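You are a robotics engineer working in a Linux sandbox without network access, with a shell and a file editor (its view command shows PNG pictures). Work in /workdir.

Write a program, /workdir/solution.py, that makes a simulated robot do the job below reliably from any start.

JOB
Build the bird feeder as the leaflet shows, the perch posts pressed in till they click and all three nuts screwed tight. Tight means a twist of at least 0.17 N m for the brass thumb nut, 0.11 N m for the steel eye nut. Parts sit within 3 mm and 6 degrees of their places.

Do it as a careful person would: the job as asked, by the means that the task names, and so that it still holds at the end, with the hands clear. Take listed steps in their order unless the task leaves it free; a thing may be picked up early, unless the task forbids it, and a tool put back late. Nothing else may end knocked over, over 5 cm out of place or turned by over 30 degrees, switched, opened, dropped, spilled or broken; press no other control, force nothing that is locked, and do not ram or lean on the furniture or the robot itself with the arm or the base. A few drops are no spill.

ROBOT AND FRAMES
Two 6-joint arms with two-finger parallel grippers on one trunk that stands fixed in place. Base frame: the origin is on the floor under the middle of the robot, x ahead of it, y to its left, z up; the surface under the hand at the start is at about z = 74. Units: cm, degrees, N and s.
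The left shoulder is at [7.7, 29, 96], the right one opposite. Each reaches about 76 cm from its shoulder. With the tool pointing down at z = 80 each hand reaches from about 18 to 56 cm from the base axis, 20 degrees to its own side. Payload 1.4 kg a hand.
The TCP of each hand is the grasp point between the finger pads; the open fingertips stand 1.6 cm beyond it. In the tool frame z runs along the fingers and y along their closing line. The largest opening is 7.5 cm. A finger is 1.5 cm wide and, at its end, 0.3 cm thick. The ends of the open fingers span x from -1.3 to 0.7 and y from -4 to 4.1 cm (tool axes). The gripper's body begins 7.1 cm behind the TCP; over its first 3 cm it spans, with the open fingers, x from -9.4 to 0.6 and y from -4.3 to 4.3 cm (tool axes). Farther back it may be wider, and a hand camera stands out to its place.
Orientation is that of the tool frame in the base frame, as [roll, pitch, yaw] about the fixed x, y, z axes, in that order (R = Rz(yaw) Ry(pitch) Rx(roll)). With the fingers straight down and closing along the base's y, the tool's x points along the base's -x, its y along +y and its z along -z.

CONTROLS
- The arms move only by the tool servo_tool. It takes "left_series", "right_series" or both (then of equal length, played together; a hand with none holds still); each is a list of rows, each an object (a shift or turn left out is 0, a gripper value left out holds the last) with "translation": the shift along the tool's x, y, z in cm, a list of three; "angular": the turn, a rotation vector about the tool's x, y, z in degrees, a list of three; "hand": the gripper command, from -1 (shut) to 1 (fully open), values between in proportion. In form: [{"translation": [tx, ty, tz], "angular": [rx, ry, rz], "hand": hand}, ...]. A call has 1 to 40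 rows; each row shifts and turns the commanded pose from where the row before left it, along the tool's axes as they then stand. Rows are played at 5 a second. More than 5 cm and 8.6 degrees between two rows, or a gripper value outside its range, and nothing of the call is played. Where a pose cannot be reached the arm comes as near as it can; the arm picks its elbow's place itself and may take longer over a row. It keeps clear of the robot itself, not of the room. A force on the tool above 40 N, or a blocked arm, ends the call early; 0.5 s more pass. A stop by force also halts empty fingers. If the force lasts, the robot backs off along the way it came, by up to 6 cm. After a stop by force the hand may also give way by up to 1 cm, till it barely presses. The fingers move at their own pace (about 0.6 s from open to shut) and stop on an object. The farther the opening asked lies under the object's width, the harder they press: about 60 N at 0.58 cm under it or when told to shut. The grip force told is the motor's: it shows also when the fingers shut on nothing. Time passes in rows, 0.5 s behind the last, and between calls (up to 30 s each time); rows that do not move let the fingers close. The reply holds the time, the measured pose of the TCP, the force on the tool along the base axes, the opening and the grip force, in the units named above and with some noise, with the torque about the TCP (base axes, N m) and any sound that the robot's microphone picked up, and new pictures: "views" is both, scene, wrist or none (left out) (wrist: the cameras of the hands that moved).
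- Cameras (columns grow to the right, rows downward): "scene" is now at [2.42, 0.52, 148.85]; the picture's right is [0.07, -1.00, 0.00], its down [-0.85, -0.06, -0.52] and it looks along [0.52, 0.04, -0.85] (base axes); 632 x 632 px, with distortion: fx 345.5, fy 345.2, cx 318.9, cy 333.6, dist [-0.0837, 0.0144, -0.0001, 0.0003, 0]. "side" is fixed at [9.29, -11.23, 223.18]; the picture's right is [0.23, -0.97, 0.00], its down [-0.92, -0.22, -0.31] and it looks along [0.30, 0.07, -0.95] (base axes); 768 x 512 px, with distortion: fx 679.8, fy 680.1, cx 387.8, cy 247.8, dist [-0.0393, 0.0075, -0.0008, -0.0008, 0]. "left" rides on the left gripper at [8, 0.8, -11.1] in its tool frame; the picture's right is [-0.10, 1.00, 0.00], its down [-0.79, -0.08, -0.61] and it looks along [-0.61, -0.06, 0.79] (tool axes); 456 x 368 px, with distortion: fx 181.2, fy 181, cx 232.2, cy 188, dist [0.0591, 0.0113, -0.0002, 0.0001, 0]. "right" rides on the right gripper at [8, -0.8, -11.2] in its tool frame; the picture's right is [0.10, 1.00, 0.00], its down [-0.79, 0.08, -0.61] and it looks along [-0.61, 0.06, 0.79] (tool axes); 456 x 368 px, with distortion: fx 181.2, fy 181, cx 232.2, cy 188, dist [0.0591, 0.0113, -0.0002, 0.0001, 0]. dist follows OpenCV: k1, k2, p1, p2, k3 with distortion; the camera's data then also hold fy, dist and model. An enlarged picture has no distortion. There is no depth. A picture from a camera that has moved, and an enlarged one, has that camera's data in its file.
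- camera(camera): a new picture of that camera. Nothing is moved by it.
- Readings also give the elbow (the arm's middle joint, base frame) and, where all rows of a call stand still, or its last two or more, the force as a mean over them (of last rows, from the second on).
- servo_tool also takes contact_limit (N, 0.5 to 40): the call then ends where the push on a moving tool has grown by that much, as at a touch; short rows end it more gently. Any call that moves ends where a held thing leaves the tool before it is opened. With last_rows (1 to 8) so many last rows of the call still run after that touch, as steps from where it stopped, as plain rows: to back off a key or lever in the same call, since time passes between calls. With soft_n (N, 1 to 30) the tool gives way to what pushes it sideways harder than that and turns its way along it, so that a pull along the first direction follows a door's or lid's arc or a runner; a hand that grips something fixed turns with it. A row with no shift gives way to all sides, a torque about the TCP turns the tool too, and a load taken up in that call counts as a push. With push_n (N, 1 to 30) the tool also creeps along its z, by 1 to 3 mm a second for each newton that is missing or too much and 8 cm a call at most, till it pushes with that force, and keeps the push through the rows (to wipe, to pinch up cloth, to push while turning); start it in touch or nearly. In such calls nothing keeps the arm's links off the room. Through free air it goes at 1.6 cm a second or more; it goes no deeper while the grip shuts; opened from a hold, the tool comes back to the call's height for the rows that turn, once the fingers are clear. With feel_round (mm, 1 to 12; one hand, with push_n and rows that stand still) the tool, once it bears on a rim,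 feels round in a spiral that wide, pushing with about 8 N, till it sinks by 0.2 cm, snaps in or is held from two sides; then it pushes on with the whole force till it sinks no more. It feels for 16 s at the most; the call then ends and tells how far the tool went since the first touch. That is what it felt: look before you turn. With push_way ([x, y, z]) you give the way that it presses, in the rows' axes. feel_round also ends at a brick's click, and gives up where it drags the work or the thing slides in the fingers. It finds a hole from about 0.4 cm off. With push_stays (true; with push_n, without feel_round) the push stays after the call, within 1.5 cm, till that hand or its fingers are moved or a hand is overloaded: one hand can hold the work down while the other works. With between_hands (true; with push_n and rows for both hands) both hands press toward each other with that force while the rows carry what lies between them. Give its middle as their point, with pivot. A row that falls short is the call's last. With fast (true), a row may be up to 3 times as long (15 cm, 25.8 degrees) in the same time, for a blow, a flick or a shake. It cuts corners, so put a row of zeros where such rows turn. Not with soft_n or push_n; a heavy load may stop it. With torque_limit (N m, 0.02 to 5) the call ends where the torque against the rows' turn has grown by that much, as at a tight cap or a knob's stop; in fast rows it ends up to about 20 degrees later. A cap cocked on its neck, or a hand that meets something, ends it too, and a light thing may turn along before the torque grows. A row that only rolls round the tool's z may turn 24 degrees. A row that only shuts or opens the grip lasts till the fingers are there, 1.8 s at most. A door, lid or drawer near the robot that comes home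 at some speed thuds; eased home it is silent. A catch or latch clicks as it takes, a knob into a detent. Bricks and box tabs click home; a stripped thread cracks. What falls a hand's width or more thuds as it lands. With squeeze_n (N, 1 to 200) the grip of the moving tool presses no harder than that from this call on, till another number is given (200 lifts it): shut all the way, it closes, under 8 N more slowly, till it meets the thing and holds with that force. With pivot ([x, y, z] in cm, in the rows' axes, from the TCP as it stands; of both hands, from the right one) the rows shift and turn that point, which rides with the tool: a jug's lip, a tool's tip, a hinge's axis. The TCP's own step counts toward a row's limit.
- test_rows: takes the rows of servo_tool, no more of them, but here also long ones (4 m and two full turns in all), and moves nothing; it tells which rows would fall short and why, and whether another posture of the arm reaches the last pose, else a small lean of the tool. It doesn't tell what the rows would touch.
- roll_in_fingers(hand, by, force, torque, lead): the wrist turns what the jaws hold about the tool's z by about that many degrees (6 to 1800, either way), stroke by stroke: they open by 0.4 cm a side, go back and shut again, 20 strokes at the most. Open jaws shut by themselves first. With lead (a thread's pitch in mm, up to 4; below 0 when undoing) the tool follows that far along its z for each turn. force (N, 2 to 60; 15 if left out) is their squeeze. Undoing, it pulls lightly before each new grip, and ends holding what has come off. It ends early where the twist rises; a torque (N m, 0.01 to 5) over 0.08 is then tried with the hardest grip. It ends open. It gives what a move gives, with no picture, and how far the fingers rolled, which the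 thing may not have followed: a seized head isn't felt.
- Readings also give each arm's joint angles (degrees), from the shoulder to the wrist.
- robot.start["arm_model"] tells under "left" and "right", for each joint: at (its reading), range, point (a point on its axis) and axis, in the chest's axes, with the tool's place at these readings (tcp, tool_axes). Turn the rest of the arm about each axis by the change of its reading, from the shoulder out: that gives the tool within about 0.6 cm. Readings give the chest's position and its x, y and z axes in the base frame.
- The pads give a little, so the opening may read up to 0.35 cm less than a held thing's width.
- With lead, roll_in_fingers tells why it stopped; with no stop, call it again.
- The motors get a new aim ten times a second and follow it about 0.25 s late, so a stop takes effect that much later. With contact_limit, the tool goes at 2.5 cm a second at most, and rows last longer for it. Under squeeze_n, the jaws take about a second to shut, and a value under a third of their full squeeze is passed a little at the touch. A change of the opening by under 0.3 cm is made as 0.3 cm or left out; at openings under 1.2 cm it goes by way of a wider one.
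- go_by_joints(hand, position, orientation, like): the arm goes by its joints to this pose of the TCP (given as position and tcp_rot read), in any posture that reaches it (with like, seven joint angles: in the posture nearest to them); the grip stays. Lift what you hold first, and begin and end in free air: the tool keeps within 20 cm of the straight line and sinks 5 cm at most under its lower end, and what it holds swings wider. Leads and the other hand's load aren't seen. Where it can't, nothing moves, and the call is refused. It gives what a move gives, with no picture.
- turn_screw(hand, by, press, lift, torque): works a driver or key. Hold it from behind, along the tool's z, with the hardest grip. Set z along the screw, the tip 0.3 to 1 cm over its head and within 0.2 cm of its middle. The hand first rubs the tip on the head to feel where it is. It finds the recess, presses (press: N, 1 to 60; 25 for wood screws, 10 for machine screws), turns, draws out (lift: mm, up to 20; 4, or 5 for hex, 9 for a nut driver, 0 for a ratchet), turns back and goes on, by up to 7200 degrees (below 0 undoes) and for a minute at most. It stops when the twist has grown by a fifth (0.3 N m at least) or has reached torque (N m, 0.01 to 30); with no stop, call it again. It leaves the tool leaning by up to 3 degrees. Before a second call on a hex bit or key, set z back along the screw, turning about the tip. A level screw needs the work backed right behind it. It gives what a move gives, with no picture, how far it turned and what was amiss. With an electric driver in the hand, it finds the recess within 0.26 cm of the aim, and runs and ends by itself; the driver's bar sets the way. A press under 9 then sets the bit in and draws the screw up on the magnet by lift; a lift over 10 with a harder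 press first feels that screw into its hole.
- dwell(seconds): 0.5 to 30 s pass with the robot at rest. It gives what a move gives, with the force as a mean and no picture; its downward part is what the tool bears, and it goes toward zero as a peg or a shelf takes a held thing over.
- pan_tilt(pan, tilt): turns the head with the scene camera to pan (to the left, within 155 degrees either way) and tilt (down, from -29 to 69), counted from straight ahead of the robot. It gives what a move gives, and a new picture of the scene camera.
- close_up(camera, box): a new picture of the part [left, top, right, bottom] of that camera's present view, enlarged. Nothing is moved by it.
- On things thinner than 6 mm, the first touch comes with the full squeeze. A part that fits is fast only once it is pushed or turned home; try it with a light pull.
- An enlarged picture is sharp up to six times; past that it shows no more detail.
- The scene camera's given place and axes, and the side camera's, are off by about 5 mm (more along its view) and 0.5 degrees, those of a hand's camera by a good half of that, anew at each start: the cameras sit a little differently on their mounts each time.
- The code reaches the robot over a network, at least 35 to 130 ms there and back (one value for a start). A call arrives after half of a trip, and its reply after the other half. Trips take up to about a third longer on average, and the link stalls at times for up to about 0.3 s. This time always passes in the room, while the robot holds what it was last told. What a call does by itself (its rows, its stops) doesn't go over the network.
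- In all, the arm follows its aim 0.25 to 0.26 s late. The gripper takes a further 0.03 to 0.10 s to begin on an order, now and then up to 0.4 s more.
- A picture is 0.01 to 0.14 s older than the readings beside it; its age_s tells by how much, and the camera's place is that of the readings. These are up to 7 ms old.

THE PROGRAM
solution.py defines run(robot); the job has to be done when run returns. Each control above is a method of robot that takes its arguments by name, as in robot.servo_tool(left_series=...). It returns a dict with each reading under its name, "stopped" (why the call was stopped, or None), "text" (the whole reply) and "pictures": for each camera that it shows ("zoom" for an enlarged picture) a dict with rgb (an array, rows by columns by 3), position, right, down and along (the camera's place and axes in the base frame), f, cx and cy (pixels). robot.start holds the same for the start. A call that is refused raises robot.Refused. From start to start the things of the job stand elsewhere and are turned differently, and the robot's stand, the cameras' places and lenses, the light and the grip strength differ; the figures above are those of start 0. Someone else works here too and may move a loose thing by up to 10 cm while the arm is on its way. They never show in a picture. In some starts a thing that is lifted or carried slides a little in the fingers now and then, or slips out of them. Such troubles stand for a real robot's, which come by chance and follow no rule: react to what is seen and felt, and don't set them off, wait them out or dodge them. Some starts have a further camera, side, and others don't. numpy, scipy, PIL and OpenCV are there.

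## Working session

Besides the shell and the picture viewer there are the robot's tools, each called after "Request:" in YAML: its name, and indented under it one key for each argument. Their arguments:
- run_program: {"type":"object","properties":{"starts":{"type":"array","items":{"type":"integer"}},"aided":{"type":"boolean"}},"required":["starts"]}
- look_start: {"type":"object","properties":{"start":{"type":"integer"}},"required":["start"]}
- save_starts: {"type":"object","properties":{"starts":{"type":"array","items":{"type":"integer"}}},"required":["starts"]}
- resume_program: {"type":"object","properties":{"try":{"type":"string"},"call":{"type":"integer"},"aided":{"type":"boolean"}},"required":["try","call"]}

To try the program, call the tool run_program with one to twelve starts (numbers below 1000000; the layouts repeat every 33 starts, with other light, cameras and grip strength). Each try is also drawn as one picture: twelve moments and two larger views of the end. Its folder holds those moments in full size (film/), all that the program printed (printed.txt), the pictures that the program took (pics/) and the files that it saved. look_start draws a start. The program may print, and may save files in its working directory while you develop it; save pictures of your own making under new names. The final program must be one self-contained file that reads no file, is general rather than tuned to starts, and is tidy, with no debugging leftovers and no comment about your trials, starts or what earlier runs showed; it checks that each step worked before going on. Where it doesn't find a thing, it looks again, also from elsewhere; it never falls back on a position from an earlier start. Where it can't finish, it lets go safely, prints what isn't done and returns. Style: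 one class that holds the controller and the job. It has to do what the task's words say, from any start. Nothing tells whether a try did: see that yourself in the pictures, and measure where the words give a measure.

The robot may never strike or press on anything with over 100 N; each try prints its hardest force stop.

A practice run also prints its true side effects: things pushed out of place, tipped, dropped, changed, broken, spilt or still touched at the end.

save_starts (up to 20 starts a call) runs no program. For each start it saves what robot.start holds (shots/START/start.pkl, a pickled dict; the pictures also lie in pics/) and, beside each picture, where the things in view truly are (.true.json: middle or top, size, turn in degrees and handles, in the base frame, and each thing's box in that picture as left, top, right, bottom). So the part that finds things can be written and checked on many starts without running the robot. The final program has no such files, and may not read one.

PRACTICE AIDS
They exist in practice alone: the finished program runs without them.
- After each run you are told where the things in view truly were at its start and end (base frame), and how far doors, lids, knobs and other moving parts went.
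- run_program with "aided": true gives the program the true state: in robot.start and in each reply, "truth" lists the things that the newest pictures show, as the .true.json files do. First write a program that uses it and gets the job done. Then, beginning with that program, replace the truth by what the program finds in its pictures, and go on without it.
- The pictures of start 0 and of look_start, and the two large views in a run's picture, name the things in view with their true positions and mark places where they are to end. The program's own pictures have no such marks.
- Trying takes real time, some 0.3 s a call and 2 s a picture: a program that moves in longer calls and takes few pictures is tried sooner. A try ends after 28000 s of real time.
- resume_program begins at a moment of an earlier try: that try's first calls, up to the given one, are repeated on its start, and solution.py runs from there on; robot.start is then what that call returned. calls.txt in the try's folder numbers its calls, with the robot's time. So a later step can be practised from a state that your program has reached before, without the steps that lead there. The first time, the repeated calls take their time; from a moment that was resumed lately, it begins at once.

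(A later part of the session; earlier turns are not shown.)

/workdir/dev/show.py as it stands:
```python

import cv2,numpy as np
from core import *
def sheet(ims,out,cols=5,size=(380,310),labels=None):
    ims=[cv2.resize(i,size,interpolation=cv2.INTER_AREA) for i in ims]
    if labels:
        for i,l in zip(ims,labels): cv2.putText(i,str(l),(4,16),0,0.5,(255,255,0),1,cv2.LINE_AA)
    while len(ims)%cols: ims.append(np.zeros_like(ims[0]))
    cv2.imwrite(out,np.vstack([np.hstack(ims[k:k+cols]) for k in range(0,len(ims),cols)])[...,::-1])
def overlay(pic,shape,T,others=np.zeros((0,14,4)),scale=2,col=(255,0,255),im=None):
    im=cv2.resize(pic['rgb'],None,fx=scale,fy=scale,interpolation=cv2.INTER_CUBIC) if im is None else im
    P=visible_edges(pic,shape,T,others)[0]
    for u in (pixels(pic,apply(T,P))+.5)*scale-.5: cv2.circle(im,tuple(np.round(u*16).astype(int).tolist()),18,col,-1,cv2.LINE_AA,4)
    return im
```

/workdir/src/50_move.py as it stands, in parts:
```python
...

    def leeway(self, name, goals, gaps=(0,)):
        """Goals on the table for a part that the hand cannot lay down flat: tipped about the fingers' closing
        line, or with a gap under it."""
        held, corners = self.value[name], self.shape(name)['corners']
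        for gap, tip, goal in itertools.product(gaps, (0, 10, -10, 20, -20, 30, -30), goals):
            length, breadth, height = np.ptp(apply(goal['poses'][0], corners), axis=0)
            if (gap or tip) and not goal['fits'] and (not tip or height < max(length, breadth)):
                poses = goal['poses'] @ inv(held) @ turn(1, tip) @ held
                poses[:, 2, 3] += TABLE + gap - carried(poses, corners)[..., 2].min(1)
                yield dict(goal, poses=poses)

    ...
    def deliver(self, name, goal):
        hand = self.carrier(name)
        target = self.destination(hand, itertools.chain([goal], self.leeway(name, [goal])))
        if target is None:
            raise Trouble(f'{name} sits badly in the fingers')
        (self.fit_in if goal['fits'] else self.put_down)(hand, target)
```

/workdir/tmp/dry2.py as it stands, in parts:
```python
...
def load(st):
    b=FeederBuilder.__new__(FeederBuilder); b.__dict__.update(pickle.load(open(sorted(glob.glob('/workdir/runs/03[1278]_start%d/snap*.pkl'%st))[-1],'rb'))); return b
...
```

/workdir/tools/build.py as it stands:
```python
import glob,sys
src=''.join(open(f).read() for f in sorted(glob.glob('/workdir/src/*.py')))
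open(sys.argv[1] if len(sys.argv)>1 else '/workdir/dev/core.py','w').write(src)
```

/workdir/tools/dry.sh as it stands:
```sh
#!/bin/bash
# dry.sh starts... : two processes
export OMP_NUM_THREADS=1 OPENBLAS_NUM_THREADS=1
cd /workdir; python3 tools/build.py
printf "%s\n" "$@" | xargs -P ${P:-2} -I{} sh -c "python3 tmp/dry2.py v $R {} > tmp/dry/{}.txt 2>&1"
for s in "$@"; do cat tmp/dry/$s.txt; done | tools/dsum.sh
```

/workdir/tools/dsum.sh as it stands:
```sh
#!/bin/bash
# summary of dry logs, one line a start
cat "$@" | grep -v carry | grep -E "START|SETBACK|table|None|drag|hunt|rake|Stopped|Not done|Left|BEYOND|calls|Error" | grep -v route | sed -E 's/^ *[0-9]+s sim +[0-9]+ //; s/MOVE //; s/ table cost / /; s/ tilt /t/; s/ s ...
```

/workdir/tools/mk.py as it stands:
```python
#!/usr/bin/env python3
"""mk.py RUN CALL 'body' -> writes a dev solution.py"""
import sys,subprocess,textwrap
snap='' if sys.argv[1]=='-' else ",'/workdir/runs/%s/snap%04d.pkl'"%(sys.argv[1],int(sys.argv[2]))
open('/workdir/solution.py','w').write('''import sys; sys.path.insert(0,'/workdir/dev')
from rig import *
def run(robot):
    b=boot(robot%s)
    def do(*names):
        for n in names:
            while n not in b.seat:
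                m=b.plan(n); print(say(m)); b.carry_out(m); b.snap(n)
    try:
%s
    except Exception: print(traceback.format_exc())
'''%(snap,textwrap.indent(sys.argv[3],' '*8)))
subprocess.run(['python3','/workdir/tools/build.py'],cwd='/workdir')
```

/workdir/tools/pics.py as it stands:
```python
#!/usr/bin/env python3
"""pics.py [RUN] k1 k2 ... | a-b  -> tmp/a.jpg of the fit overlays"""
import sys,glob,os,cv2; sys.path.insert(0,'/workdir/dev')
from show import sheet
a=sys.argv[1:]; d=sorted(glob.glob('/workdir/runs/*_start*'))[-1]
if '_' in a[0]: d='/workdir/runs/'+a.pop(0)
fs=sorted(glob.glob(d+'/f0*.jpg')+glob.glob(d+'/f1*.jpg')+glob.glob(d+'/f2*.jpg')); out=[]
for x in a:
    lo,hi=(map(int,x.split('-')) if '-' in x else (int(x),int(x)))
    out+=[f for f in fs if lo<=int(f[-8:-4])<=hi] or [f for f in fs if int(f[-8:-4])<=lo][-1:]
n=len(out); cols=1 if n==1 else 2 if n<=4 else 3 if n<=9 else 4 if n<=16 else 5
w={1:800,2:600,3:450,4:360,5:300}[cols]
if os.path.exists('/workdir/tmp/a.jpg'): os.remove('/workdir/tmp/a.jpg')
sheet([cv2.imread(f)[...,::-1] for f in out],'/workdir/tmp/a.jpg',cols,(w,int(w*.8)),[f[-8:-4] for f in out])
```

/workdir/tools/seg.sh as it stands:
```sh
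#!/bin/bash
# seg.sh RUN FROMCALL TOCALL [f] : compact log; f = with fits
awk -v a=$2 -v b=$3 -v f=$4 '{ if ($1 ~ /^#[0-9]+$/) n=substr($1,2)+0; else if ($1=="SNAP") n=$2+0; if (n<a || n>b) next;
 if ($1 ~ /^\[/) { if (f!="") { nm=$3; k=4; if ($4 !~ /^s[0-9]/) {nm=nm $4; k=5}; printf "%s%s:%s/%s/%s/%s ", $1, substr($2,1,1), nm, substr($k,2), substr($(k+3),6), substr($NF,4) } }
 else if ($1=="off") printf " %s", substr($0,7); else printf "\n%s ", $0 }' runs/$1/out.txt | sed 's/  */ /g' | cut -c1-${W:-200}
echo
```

```bash
cd /workdir; W=330 tools/seg.sh 046_start86 140 216 f | cut -c1-330 | head -40; sed -n 25,45p dev/rig.py | cut -c1-420
```

```text
#146 173s probed 0.41 [-3.3, -1.8, 4.4] [-0.17, -0.11, -0.03] [80]s:floor/0.87/0.01/0 [81]r:floor/0.80/0.03/1 [82]r:pan2/0.74/0.01/0 off [-0.11 -0.08 1.05 -0.11 0. 1.01] off [-0.17 -0.08 0.48 -0.16 0.01 0.62] off [-0.19 -0.08 0.28 -0.18 0.01 0.5 ] off [-0.25 -0.03 0.19 -0.25 0.04 0.49]
#155 181s probed 0.39 [-4.0, -3.2, 7.3] [-0.16, -0.02, -0.05] [83]s:floor/0.88/0.01/0 [84]r:floor/0.85/0.04/1 [85]r:pan2/0.80/0.03/0 off [0.11 0.06 1.1 0.11 0.02 1.08] off [0.06 0.11 0.32 0.06 0.05 0.32] off [0.07 0.11 0.27 0.07 0.05 0.27] off [0.02 0.07 0.21 0.02 0.01 0.31] off [-0.04 0.07 0.22 -0.04 0.01 0.4 ]
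#165 193s probed 0.42 [-0.1, -0.8, 3.9] [-0.14, -0.03, -0.01] [86]s:floor/0.88/0.01/0 [87]r:floor/0.79/0.02/0 [88]r:pan2/0.76/0.02/1 off [-0.13 0.06 0.94 -0.13 0.12 0.91] off [-0.24 0.09 0.61 -0.24 0.16 0.7 ] off [-0.45 0.05 0.35 -0.44 0.08 0.58] off [-0.48 0.04 0.2 -0.48 0.07 0.53]
#174 204s probed 0.37 [-4.0, -2.0, 5.8] [-0.13, -0.05, -0.01] [89]s:floor/0.88/0.01/0 [90]r:floor/0.75/0.06/1 [91]r:pan2/0.77/0.05/5 off [ 0.12 -0.1 1.06 0.13 -0.22 0.94] off [ 0.01 0.01 0.33 0.01 -0.1 0.23] off [-0.12 -0.02 0.32 -0.12 -0.15 0.3 ] off [-0.17 -0.04 0.29 -0.17 -0.17 0.38]
#183 212s probed 0.4 [2.8, -1.9, 4.6] [-0.15, -0.01, -0.02] [92]s:floor/0.87/0.01/0 [93]r:floor/0.83/0.10/2 [94]r:pan2/0.75/0.03/0 off [ 0.14 0.15 0.85 0.14 -0.09 0.84] off [ 0.06 0.15 0.41 0.06 -0.05 0.53] off [ 0.06 0.1 0.32 0.06 -0.07 0.46] off [-0.02 0.07 0.27 -0.01 -0.14 0.54]
#192 223s probed 0.32 [-1.1, -1.1, 4.1] [-0.11, -0.06, -0.07] [95]s:floor/0.87/0.01/0 [96]r:floor/0.78/0.03/1 [97]r:pan2/0.77/0.02/1 off [-0.21 0.03 1. -0.21 0.06 0.9 ] off [-0.58 0. 0.55 -0.58 0.06 0.71] off [-0.6 0.04 0.31 -0.6 0.09 0.62] off [-0.69 0.02 0.21 -0.68 0.08 0.57]
#201 234s probed 0.34 [-2.0, -1.1, 4.3] [-0.11, 0.03, 0.07] [98]s:floor/0.88/0.01/0 [99]r:floor/0.79/0.03/0 [100]r:pan2/0.78/0.02/1 off [ 0.27 -0.16 0.95 0.27 0.15 0.89] off [ 0.16 -0.15 0.41 0.17 0.11 0.36] off [ 0.18 -0.17 0.26 0.18 0.09 0.23] off [ 0.13 -0.19 0.24 0.14 0.07 0.29] off [ 0.06 -0.23 0.22 0.06 0.02 0.35]
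#211 242s probed 0.44 [-1.2, -1.4, 4.2] [-0.2, 0.04, 0.26] [101]s:floor/0.88/0.02/0 [102]r:floor/0.81/0.07/1 [103]r:pan2/0.76/0.03/0 
#214 244s SETBACK pan 2 does not go in [('install', 3050), ('carry_out', 2412), ('deliver', 2419), ('fit_in', 2569), ('lead_in', 2532)] 
SNAP 214 setback t=244 wall 486 cpu 39 {'servo_tool': 274, 'pan_tilt': 2, 'close_up': 132, 'go_by_joints': 6} 
#216 246s pulled 0.16 [1.5, 1.2, -1.6] 

                cv2.imwrite('f%04d.jpg'%p['k'],p['im'][...,::-1])
                if n in s.things and (s.parent[n] in SIDE or s.keep=='all'): pickle.dump(dict(pic={k:p[k] for k in('rgb','f','cx','cy','camera')},view=s.pose(s.eye(p['camera'])),poses={m:s.pose(m) for m in s.things+list(SIDE)},width=dict(s.width),name=n),open('f%04d.pkl'%p['k'],'wb'))
        elif w[0]=='around':
            _,p,sh,f,ap=w; s.k+=1; print('   [%d] %s ALL s%.2f n%d part0.00 moved%.2f odd%.0f'%(s.k,p['camera'],f['score'],f['count'],ap[0],f.get('odd',0)))
            if s.keep: p['im']=overlay(p,sh,f['pose'],NOTHING,1.5,(0,255,255)); p.setdefault('k',s.k); cv2.imwrite('f%04d.jpg'%p['k'],p['im'][...,::-1])
        elif w[0]=='route':
            if w[1]: print('#%d %.0fs carry'%(s.robot.n,s.robot.t),w[1],'RRT' if not w[2] else 'zmax %.0f'%s.tools_at(s.carrier(w[1]),np.array(w[2]))[:,2,3].max())
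        elif w[0]=='snap': s.snap(w[1:])
        elif w[0]=='move': print('#%d %.0fs'%(s.robot.n,s.robot.t),say(w[1]))
        elif w[0]=='setback': print('#%d %.0fs SETBACK'%(s.robot.n,s.robot.t),w[1],[(f.name,f.lineno) for f in traceback.extract_tb(w[1].__traceback__)[1:]] if isinstance(w[1],Trouble) else traceback.format_exc()); s.bad=getattr(s,'bad',0)+1; s.snap('setback'); assert s.bad<s.most and s.setbacks<s.tries,'enough'
        elif w[0]=='offsets':
            if str(w[1])!=getattr(s,'lastoff',''): print('      off',w[1])
            s.lastoff=str(w[1])
        elif w[0]=='hunted':
            M=w[1]; im=M['rgb'].copy(); view=inv(s.pose(s.eye(M['camera'])))
            for n in s.things: overlay(M,s.shape(n),view@s.pose(n),s.screens(M,n),1,im=im)
            cv2.imwrite('hunt%d.jpg'%s.robot.n,im[...,::-1]); print('hunted; missing',[n for n in THINGS if n not in s.things])
        elif w[0]=='survey':
            M=w[1]; im=M['rgb'].copy(); view=inv(s.pose('scene'))
            for n in s.things: overlay(M,s.shape(n),view@s.pose(n),s.screens(M,n),1,im=im)
            cv2.imwrite('survey%d.jpg'%s.robot.n,cv2.resize(im[im.shape[0]//4:im.shape[0]*4//5],None,fx=.6,fy=.6,interpolation=cv2.INTER_AREA)[...,::-1]); print('missing',[n for n in THINGS if n not in s.things])
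```

```bash
cd /workdir; grep -n "MOVE\|in hand\|left at\|SETBACK" runs/046_start86/out.txt | head -24 | cut -c1-200; python3 tools/pics.py 046_start86 80 81 82 94 103
```

```text
37:#45 38s MOVE wedge right fit cost 4.5 w3.9 tilt 11 slant 0 to [48.9  -3.09 75.16] grasp at [-4.93  0.    2.66]
46:#57 54s in hand [ 0.16  0.   -0.01 -0.26  0.55 -0.23]
81:#88 99s left at [True] True
83:#88 99s MOVE pan 1 right fit cost 1.8 w4.0 tilt 5 slant 0 to [43.98 -3.6  75.07] grasp at [-3.71  0.    2.69]
92:#99 118s in hand [ 0.06 -0.    0.04  0.13  0.2  -0.29]
114:#115 133s left at [True] True
116:#115 133s MOVE pan 2 right fit cost 4.1 w4.0 tilt 35 slant 0 to [53.79 -2.47 74.97] grasp at [-5.05  0.    2.73]
125:#126 148s in hand [ 0.07 -0.01 -0.02 -0.17  0.22  0.02]
212:#214 244s SETBACK pan 2 does not go in [('install', 3050), ('carry_out', 2412), ('deliver', 2419), ('fit_in', 2569), ('lead_in', 2532)]
325:#316 358s SETBACK pan 2 does not go in [('install', 3035), ('deliver', 2419), ('fit_in', 2569), ('lead_in', 2532)]
362:#344 394s MOVE pan 2 right fit cost 3.5 w4.0 tilt 35 slant 0 to [53.75 -2.56 75.01] grasp at [-5.05  0.    2.73]
371:#356 404s in hand [-0.05 -0.   -0.08 -0.02  0.32  0.16]
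393:#373 427s left at [True] True
404:#387 451s in hand [ 0.1  -0.01 -0.08 -1.3  -5.07 -1.12]
426:#419 492s MOVE post 3 right table cost 3.1 w1.6 tilt 10 slant 0 to [ 27.69 -22.9   74.8 ] grasp at [0.   1.05 1.67]
435:#431 507s in hand [ 0.05 -0.01 -0.05  0.09 -0.4   0.09]
442:#440 519s MOVE post 3 left fit cost 2.2 w1.6 tilt 40 slant 0 to [29.56  6.95 75.06] grasp at [0.   0.83 2.78]
451:#453 541s in hand [ 0.1   0.01  0.02 -0.47 -0.06 -0.35]
473:#470 558s left at [True] True
485:#484 575s MOVE post 2 right table cost 3.5 w1.6 tilt 0 slant 0 to [ 25.   -15.03  74.8 ] grasp at [0.   1.05 1.65]
493:#496 599s in hand [ 0.01 -0.02  0.06  0.12  0.07  0.05]
500:#506 612s MOVE post 2 left fit cost 2.2 w1.6 tilt 40 slant 0 to [45.91  8.77 74.97] grasp at [0.   0.83 2.78]
509:#518 633s in hand [-0.09  0.    0.03 -0.27  0.19 -0.21]
531:#534 650s left at [True] True
```

View /workdir/tmp/a.jpg

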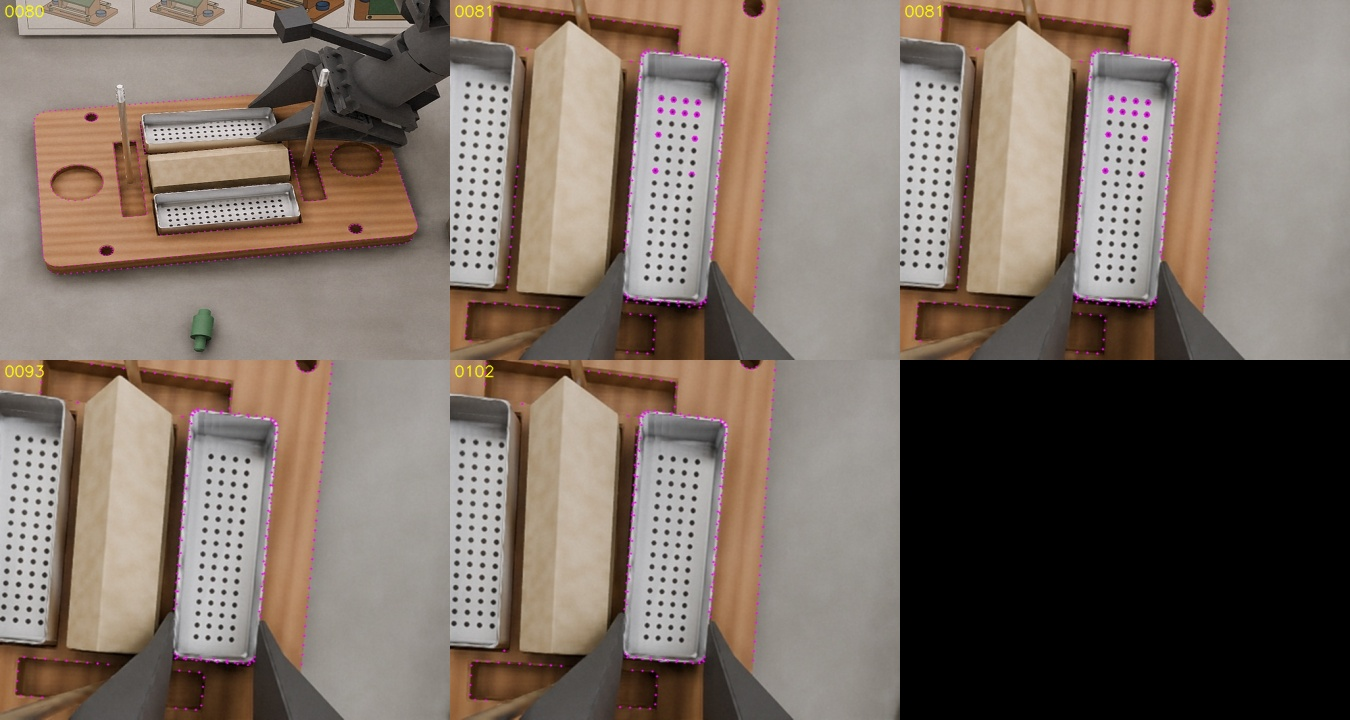

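```bash
cd /workdir; grep -n "most\|tries" dev/rig.py | cut -c1-160 | head; W=300 timeout 400 tools/dry.sh 11 12
```

```text
18:    k=0; keep=True; most=12; tries=4
34:        elif w[0]=='setback': print('#%d %.0fs SETBACK'%(s.robot.n,s.robot.t),w[1],[(f.name,f.lineno) for f in traceback.extract_tb(w[1].__traceback__)[1:]] 

START 11 [44. -1.]: SETBACK FeederBuilder.leeway; TypeError: FeederBuilder.leeway; SETBACK FeederBuilder.leeway; TypeError: FeederBuilder.leeway; SETBACK FeederBuilder.leeway; TypeError: FeederBuilder.leeway; calls 4 pics 0;
START 12 [66. 10.]: SETBACK FeederBuilder.leeway;  self.drag;  File "/workdir/dev/core.py", line 2809, in drag; TypeError: FeederBuilder.leeway; SETBACK FeederBuilder.leeway;  self.drag;  File "/workdir/dev/core.py", line 2809, in drag; TypeError: FeederBuilder.leeway; SETBACK FeederBuilder.leeway; 
```

```bash
cd /workdir; cat tools/dry.sh; tail -12 tmp/dry/11.txt | cut -c1-200; grep -n "def \|leeway\|destination" dev/dry.py | cut -c1-220
```

```text
#!/bin/bash
# dry.sh starts... : two processes
export OMP_NUM_THREADS=1 OPENBLAS_NUM_THREADS=1
cd /workdir; python3 tools/build.py
printf "%s\n" "$@" | xargs -P ${P:-2} -I{} sh -c "python3 tmp/dry2.py v $R {} > tmp/dry/{}.txt 2>&1"
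for s in "$@"; do cat tmp/dry/$s.txt; done | tools/dsum.sh
  File "/workdir/tmp/dry2.py", line 59, in route
    t=time.time(); r=FeederBuilder.route(s,h,a,g,w,o,l,m); t=time.time()-t
                     ~~~~~~~~~~~~~~~~~~~^^^^^^^^^^^^^^^^^
  File "/workdir/dev/core.py", line 1781, in route
    if free_part(start, goal) == 1:
       ~~~~~~~~~^^^^^^^^^^^^^
  File "/workdir/dev/core.py", line 1778, in free_part
    blocked = np.flatnonzero(self.leeway(hand, Q, [start, goal], width, obstacles, load, margin)[1] < 0)
                             ~~~~~~~~~~~^^^^^^^^^^^^^^^^^^^^^^^^^^^^^^^^^^^^^^^^^^^^^^^^^^^^^^^^
TypeError: FeederBuilder.leeway() takes from 3 to 4 positional arguments but 8 were given

     0s sim    3 calls 4 pics 0grep: dev/dry.py: No such file or directory
```

```bash
cd /workdir; sed -i 's/self\.leeway(name, /self.makeshifts(name, /; s/def leeway(self, name, goals/def makeshifts(self, name, goals/' src/50_move.py src/60_room.py; grep -n "makeshifts\|leeway" src/*.py | cut -c1-140; cat src/*.py | grep -o "^    def [a-z_]*" | sort | uniq -d; sed -i 's/most=12; tries=4/most=16; tries=7/' dev/rig.py;  W=400 timeout 500 tools/dry.sh 11 12
```

```text
src/40_plan.py:44:    def leeway(self, hand, Q, ends, width, obstacles, load, margin):
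src/40_plan.py:60:            blocked = np.flatnonzero(self.leeway(hand, Q, [start, goal], width, obstacles, load, margin)[1] < 0)
src/40_plan.py:96:        gap, spare = self.leeway(hand, Q, [start, goal], width, obstacles, load, 1.8)
src/40_plan.py:104:            spare = self.leeway(hand, between.reshape(-1, 6), [start, goal], width, obstacles, load, 1.6)[1].reshape(-1, 
src/50_move.py:265:    def makeshifts(self, name, goals, gaps=(0,)):
src/50_move.py:313:        target = self.destination(hand, itertools.chain([goal], self.makeshifts(name, [goal])))
src/60_room.py:85:        target = hand and self.destination(hand, self.makeshifts(name, goals, (0, 0.7, 1.5, 2.2)))

START 11 [44. -1.]: drag floor [-4. -1. 0.] ; post 3 right 3.5 w1.6t0s0; post 2 right 3.2 w1.6t5s0; post 1 right 3.6 w1.6t0s0; post 4 right 11.1 w1.6t50s31; post 4 left 3.3 w1.6t40s0; thumb 2 right 3.9 w2.5t30s0; calls 614 pics 533;
START 12 [66. 10.]: drag floor [-13. 0. 0.] ; wedge right 4.4 w3.9t15s0; pan 2 right 2.3 w4.0t0s0; pan 1 left 5.2 w4.0t30s0; drag floor [-10. -7. 0.] ; None; way post 4 20 None; SETBACK post 4 cannot be brought to its place ; None; way post 4 20 None; SETBACK post 4 cannot be brought to its place ; hunt post 4; cup 1 right 1.5 w4.8t40s0; end 1 right 2.9 w1.8t45s0; None; drag rack [-16. -6. 0.] ; d
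```

```bash
cd /workdir; ls shots/12 shots/12/pics 2>/dev/null | head -20; python3 - <<'E'
import json,glob
for f in glob.glob('/workdir/shots/12/pics/*true.json'):
    d=json.load(open(f)); print(f)
    for t in (d if isinstance(d,list) else d.get('things',d)):
        s=str(t)
        if 'post' in s[:40]: print(s[:200])
E
W=200 tools/seg.sh 044_start45 560 790 | grep -v "lowered\|probed\|dragged\|SNAP" | head -40; cat tmp/dry2.py | head -60 | cut -c1-200
```

```text
shots/12:
pics
start.pkl

shots/12/pics:
000_left.json
000_left.png
000_left.true.json
000_right.json
000_right.png
000_right.true.json
000_scene.json
000_scene.png
000_scene.true.json
000_side.json
000_side.png
000_side.true.json
/workdir/shots/12/pics/000_side.true.json
{'name': 'green perch post', 'centre': [79.0, -38.6, 74.8], 'size': [1.6, 1.6, 4.0], 'yaw': 162.0, 'tilt': 90, 'foot_top_z': [74.0, 75.6], 'box': [518, 134, 525, 149]}
{'name': 'green perch post', 'centre': [48.2, -6.2, 74.8], 'size': [1.6, 1.6, 4.0], 'yaw': -178.0, 'tilt': 90, 'foot_top_z': [74.0, 75.6], 'box': [419, 272, 429, 289]}
/workdir/shots/12/pics/000_scene.true.json
{'name': 'green perch post', 'centre': [79.0, -38.6, 74.8], 'size': [1.6, 1.6, 4.0], 'yaw': 162.0, 'tilt': 90, 'foot_top_z': [74.0, 75.6]}
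{'name': 'green perch post', 'centre': [48.2, -6.2, 74.8], 'size': [1.6, 1.6, 4.0], 'yaw': -178.0, 'tilt': 90, 'foot_top_z': [74.0, 75.6], 'box': [357, 338, 364, 354]}
/workdir/shots/12/pics/000_right.true.json
{'name': 'green perch post', 'centre': [79.0, -38.6, 74.8], 'size': [1.6, 1.6, 4.0], 'yaw': 162.0, 'tilt': 90, 'foot_top_z': [74.0, 75.6], 'box': [241, 257, 247, 265]}
{'name': 'green perch post', 'centre': [48.2, -6.2, 74.8], 'size': [1.6, 1.6, 4.0], 'yaw': -178.0, 'tilt': 90, 'foot_top_z': [74.0, 75.6], 'box': [374, 191, 387, 206]}
/workdir/shots/12/pics/000_left.true.json
{'name': 'green perch post', 'centre': [79.0, -38.6, 74.8], 'size': [1.6, 1.6, 4.0], 'yaw': 162.0, 'tilt': 90, 'foot_top_z': [74.0, 75.6]}
{'name': 'green perch post', 'centre': [48.2, -6.2, 74.8], 'size': [1.6, 1.6, 4.0], 'yaw': -178.0, 'tilt': 90, 'foot_top_z': [74.0, 75.6], 'box': [145, 183, 156, 198]}

#565 748s confirm post 4 [0.74 0.36] needs 0.35 colour 0.90 part 1.00 
hunted; missing [] 
hunted; missing [] 
#566 748s None 
#568 748s drag rack [0. 6. 0.] ('end 2', 'right', np.float64(1.1076971510450764)) 
#578 795s before closing [ 0.1 0.09 0.02 -0. 0.01 -0. ] [2.6, 0.0, 0.0] 
#579 796s closed 1.77 1.79 
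#587 804s None 
#588 804s rake post 4 right 9.755036478902369 [-5.61 2.14 0. ] 62.500000000000014 
#595 818s pressed [ 0.22 -0.03 -0.13] [2.4, -0.4, -0.4] 
#596 819s pressed [ 0.33 -0.04 -0.29] [-3.9, 0.7, 2.2] 
#597 820s pressed [ 0.46 -0.15 -0.27] [0.8, -0.2, 2.6] 
#598 822s pressed [ 0.49 -0.2 -0.39] [-2.1, 0.3, 2.3] 
#599 823s pressed [ 0.61 -0.17 -0.45] [-2.0, 0.8, 3.0] 
#600 827s raked None [2.3, -1.2, -0.9] 
missing [] 
#611 836s None 
#612 836s rake post 4 right 10.692012860241917 [-5.65 2.01 0. ] 65.0 
#622 862s pressed [ 0.16 -0.03 0.03] [-1.4, 0.4, 1.0] 
#623 863s pressed [ 0.13 -0.07 -0.2 ] [-1.9, -0.3, 1.2] 
#624 864s pressed [ 0.22 -0.05 -0.36] [-3.6, 0.7, 1.7] 
#625 865s pressed [ 0.33 -0.1 -0.37] [-2.4, 0.6, 2.3] 
#626 866s pressed [ 0.49 -0.1 -0.37] [2.5, -0.6, 1.6] 
#627 870s raked None [3.5, -1.3, -2.5] 
missing [] 
#640 882s MOVE post 4 right table cost 6.4 w1.6 tilt 50 slant 0 to [ 40.3 -18.55 74.8 ] grasp at [0. 0.83 2.78] 
#645 900s SETBACK post 4 is not where it was [('install', 2961), ('carry_out', 2348), ('pick', 2233), ('close_on', 2206), ('make_sure', 2188)] 
#657 909s confirm post 4 [0.74 0.53 0.71 0.52] needs 0.35 colour 0.87 part 1.00 
missing [] 
#657 909s None 
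#658 909s rake post 4 right 10.948631229891857 [-5.89 -1.13 0. ] 65.0 
#669 938s pressed [ 0.08 -0.05 -0.09] [-2.4, -0.1, 0.9] 
#670 938s pressed [ 0.2 -0.03 -0.06] [2.4, -0.5, 0.9] 
#671 940s pressed [ 0.32 -0.01 -0.17] [3.0, -0.9, 0.7] 
#672 940s pressed [ 0.4 -0.06 -0.32] [-5.1, -0.7, 2.6] 
#673 942s pressed [ 0.47 -0.01 -0.38] [-5.1, -1.0, 4.2] 
#674 945s raked None [2.8, 0.1, -0.4] 
missing [] 
#685 955s None 
"""kinematic dry run: no pictures"""
import sys; args=sys.argv[1:]; sys.argv=sys.argv[:1]; __name__='x'
sys.path.insert(0,'/workdir/dev')
from rig import *
import glob
def load(st):
    b=FeederBuilder.__new__(FeederBuilder); b.__dict__.update(pickle.load(open(sorted(glob.glob('/workdir/runs/03[1278]_start%d/snap*.pkl'%st))[-1],'rb'))); return b
import traceback
class KR:
    class Refused(Exception): pass
    def __init__(s,b): s.b=b; s.T={h:links(h,PARK)[-1] for h in SIDE}; s.w={h:7.5 for h in SIDE}; s.t=0; s.n=0; s.turned=0; s.pz=0
    def rep(s,stopped=None,text=''):
        r=dict(stopped=stopped,text=text,t=s.t)
        for h in SIDE:
            r.update({h+'_position':s.T[h][:3,3].tolist(),h+'_tcp_rot':Rotation.from_matrix(s.T[h][:3,:3]).as_euler('xyz',degrees=True),h+'_width':s.w[h],h+'_force':[0,0,0],h+'_ft_torque':[0,0,0],h+'_
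        return r
    def go_by_joints(s,**a): return s.rep()
    def servo_tool(s,**a):
        s.n+=1; text=''; st=None; caller=[f.name for f in traceback.extract_stack()]
        for h in SIDE:
            R=a.get(h+'_series',[]); s.t+=0.2*len(R)+0.6*bool(R)
            for r in R:
                k=3 if a.get('fast') else 1
                if np.linalg.norm(r['translation'])>5*k or np.linalg.norm(r['angular'])>8.6*k or not np.isfinite(r['translation']+r['angular']).all(): raise s.Refused('row %s in %s'%(r,caller[-6:]))
                if 'torque_limit' in a and 'tighten' in caller:
                    s.turned+=abs(r['angular'][2])
                    if s.turned>2000: st='the torque grew'; break
                s.T[h]=s.T[h]@step(np.r_[r['translation'],np.array(r['angular'])*DEG])
                if joint_room(joint_angles(h,s.T[h]))<-6: print('   BEYOND',caller[-6:],joint_angles(h,s.T[h]))
                if 'hand' in r: s.w[h]=3.75*(r['hand']+1) if r['hand']>-1 else s.b.ew
        if 'press_post' in caller and 'close_on' not in caller: text='heard: snap'
        if 'start_nut' in caller: s.turned=0
        return s.rep(st,text)
class Sim(FeederBuilder):
    def out(s,*w): print('  %4.0fs sim %4.0f'%(time.time()-s.t0,s.robot.t),*w,flush=True)
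    def note(s,*w):
        if w[0]=='setback': s.out('SETBACK',w[1],[(f.name) for f in traceback.extract_tb(w[1].__traceback__)[1:]] if isinstance(w[1],Trouble) else traceback.format_exc())
        if w[0]=='snap' or (w[0]=='setback' and not s.setbacks): pickle.dump({k:v for k,v in s.__dict__.items() if k not in('robot','begin','learn_hands')},open('/workdir/tmp/dry/%s%d.pkl'%('last' if 
        if w[0]=='setback':
            if s.setbacks>=2: raise KeyboardInterrupt
        if w[0]=='move' and V: s.out(str(say(w[1])).split(' to ')[0])
        if w[0] in('drag','relay','rake','way'): s.out(*w[:3 if w[0]=='relay' else 9])
        if w[0]=='route' and w[1] and (V or not w[2]):
            if not w[2]: s.out('carry',w[1],'RRT')
            else: P=s.tools_at(s.carrier(w[1]),np.array(w[2]))[:,:3,3]; s.out('   carry',w[1],'n',len(P),'z %.0f %.0f %.0f'%(P[0,2],P[:,2].max(),P[-1,2]),'xmin %.0f'%P[:,0].min())
    def inspect(s,c,n,*a,**k): s.pics+=1; return True
    def sight(s,*a): s.pics+=1; return True
    def check_hub(s,*a): s.pics+=1
    def holds_fast(s,h): return kind(s.held(h)) in NUTS
    def look_around(s,h): s.pics+=1
    def take_stock(s):
        for h in SIDE: s.park(h)
    def hunt(s,names):
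        n=names[0]; t=time.time(); P,bl=s.table_points(); v=s.viewpoints(P); s.out('hunt',n,len(P),bl.sum(),len(v),max(x[2][bl].sum() for x in v),'%.1fs'%(time.time()-t)); s.things.append(n); s.seated
    def install(s,sort):
        try: FeederBuilder.install(s,sort)
        except StopIteration: pass
    def route(s,h,a,g,w,o,l,m):
        t=time.time(); r=FeederBuilder.route(s,h,a,g,w,o,l,m); t=time.time()-t
        if t>1.5: s.out('route %.1fs'%t,m,r is not None,h,np.round(a),np.round(g),s.held(h),[f.name for f in traceback.extract_stack()][-6:-2])
```

```bash
cd /workdir; python3 tools/build.py; python3 tools/mk.py - 0 "b.build()"; cat solution.py
```

```text
import sys; sys.path.insert(0,'/workdir/dev')
from rig import *
def run(robot):
    b=boot(robot)
    def do(*names):
        for n in names:
            while n not in b.seat:
                m=b.plan(n); print(say(m)); b.carry_out(m); b.snap(n)
    try:
        b.build()
    except Exception: print(traceback.format_exc())
```

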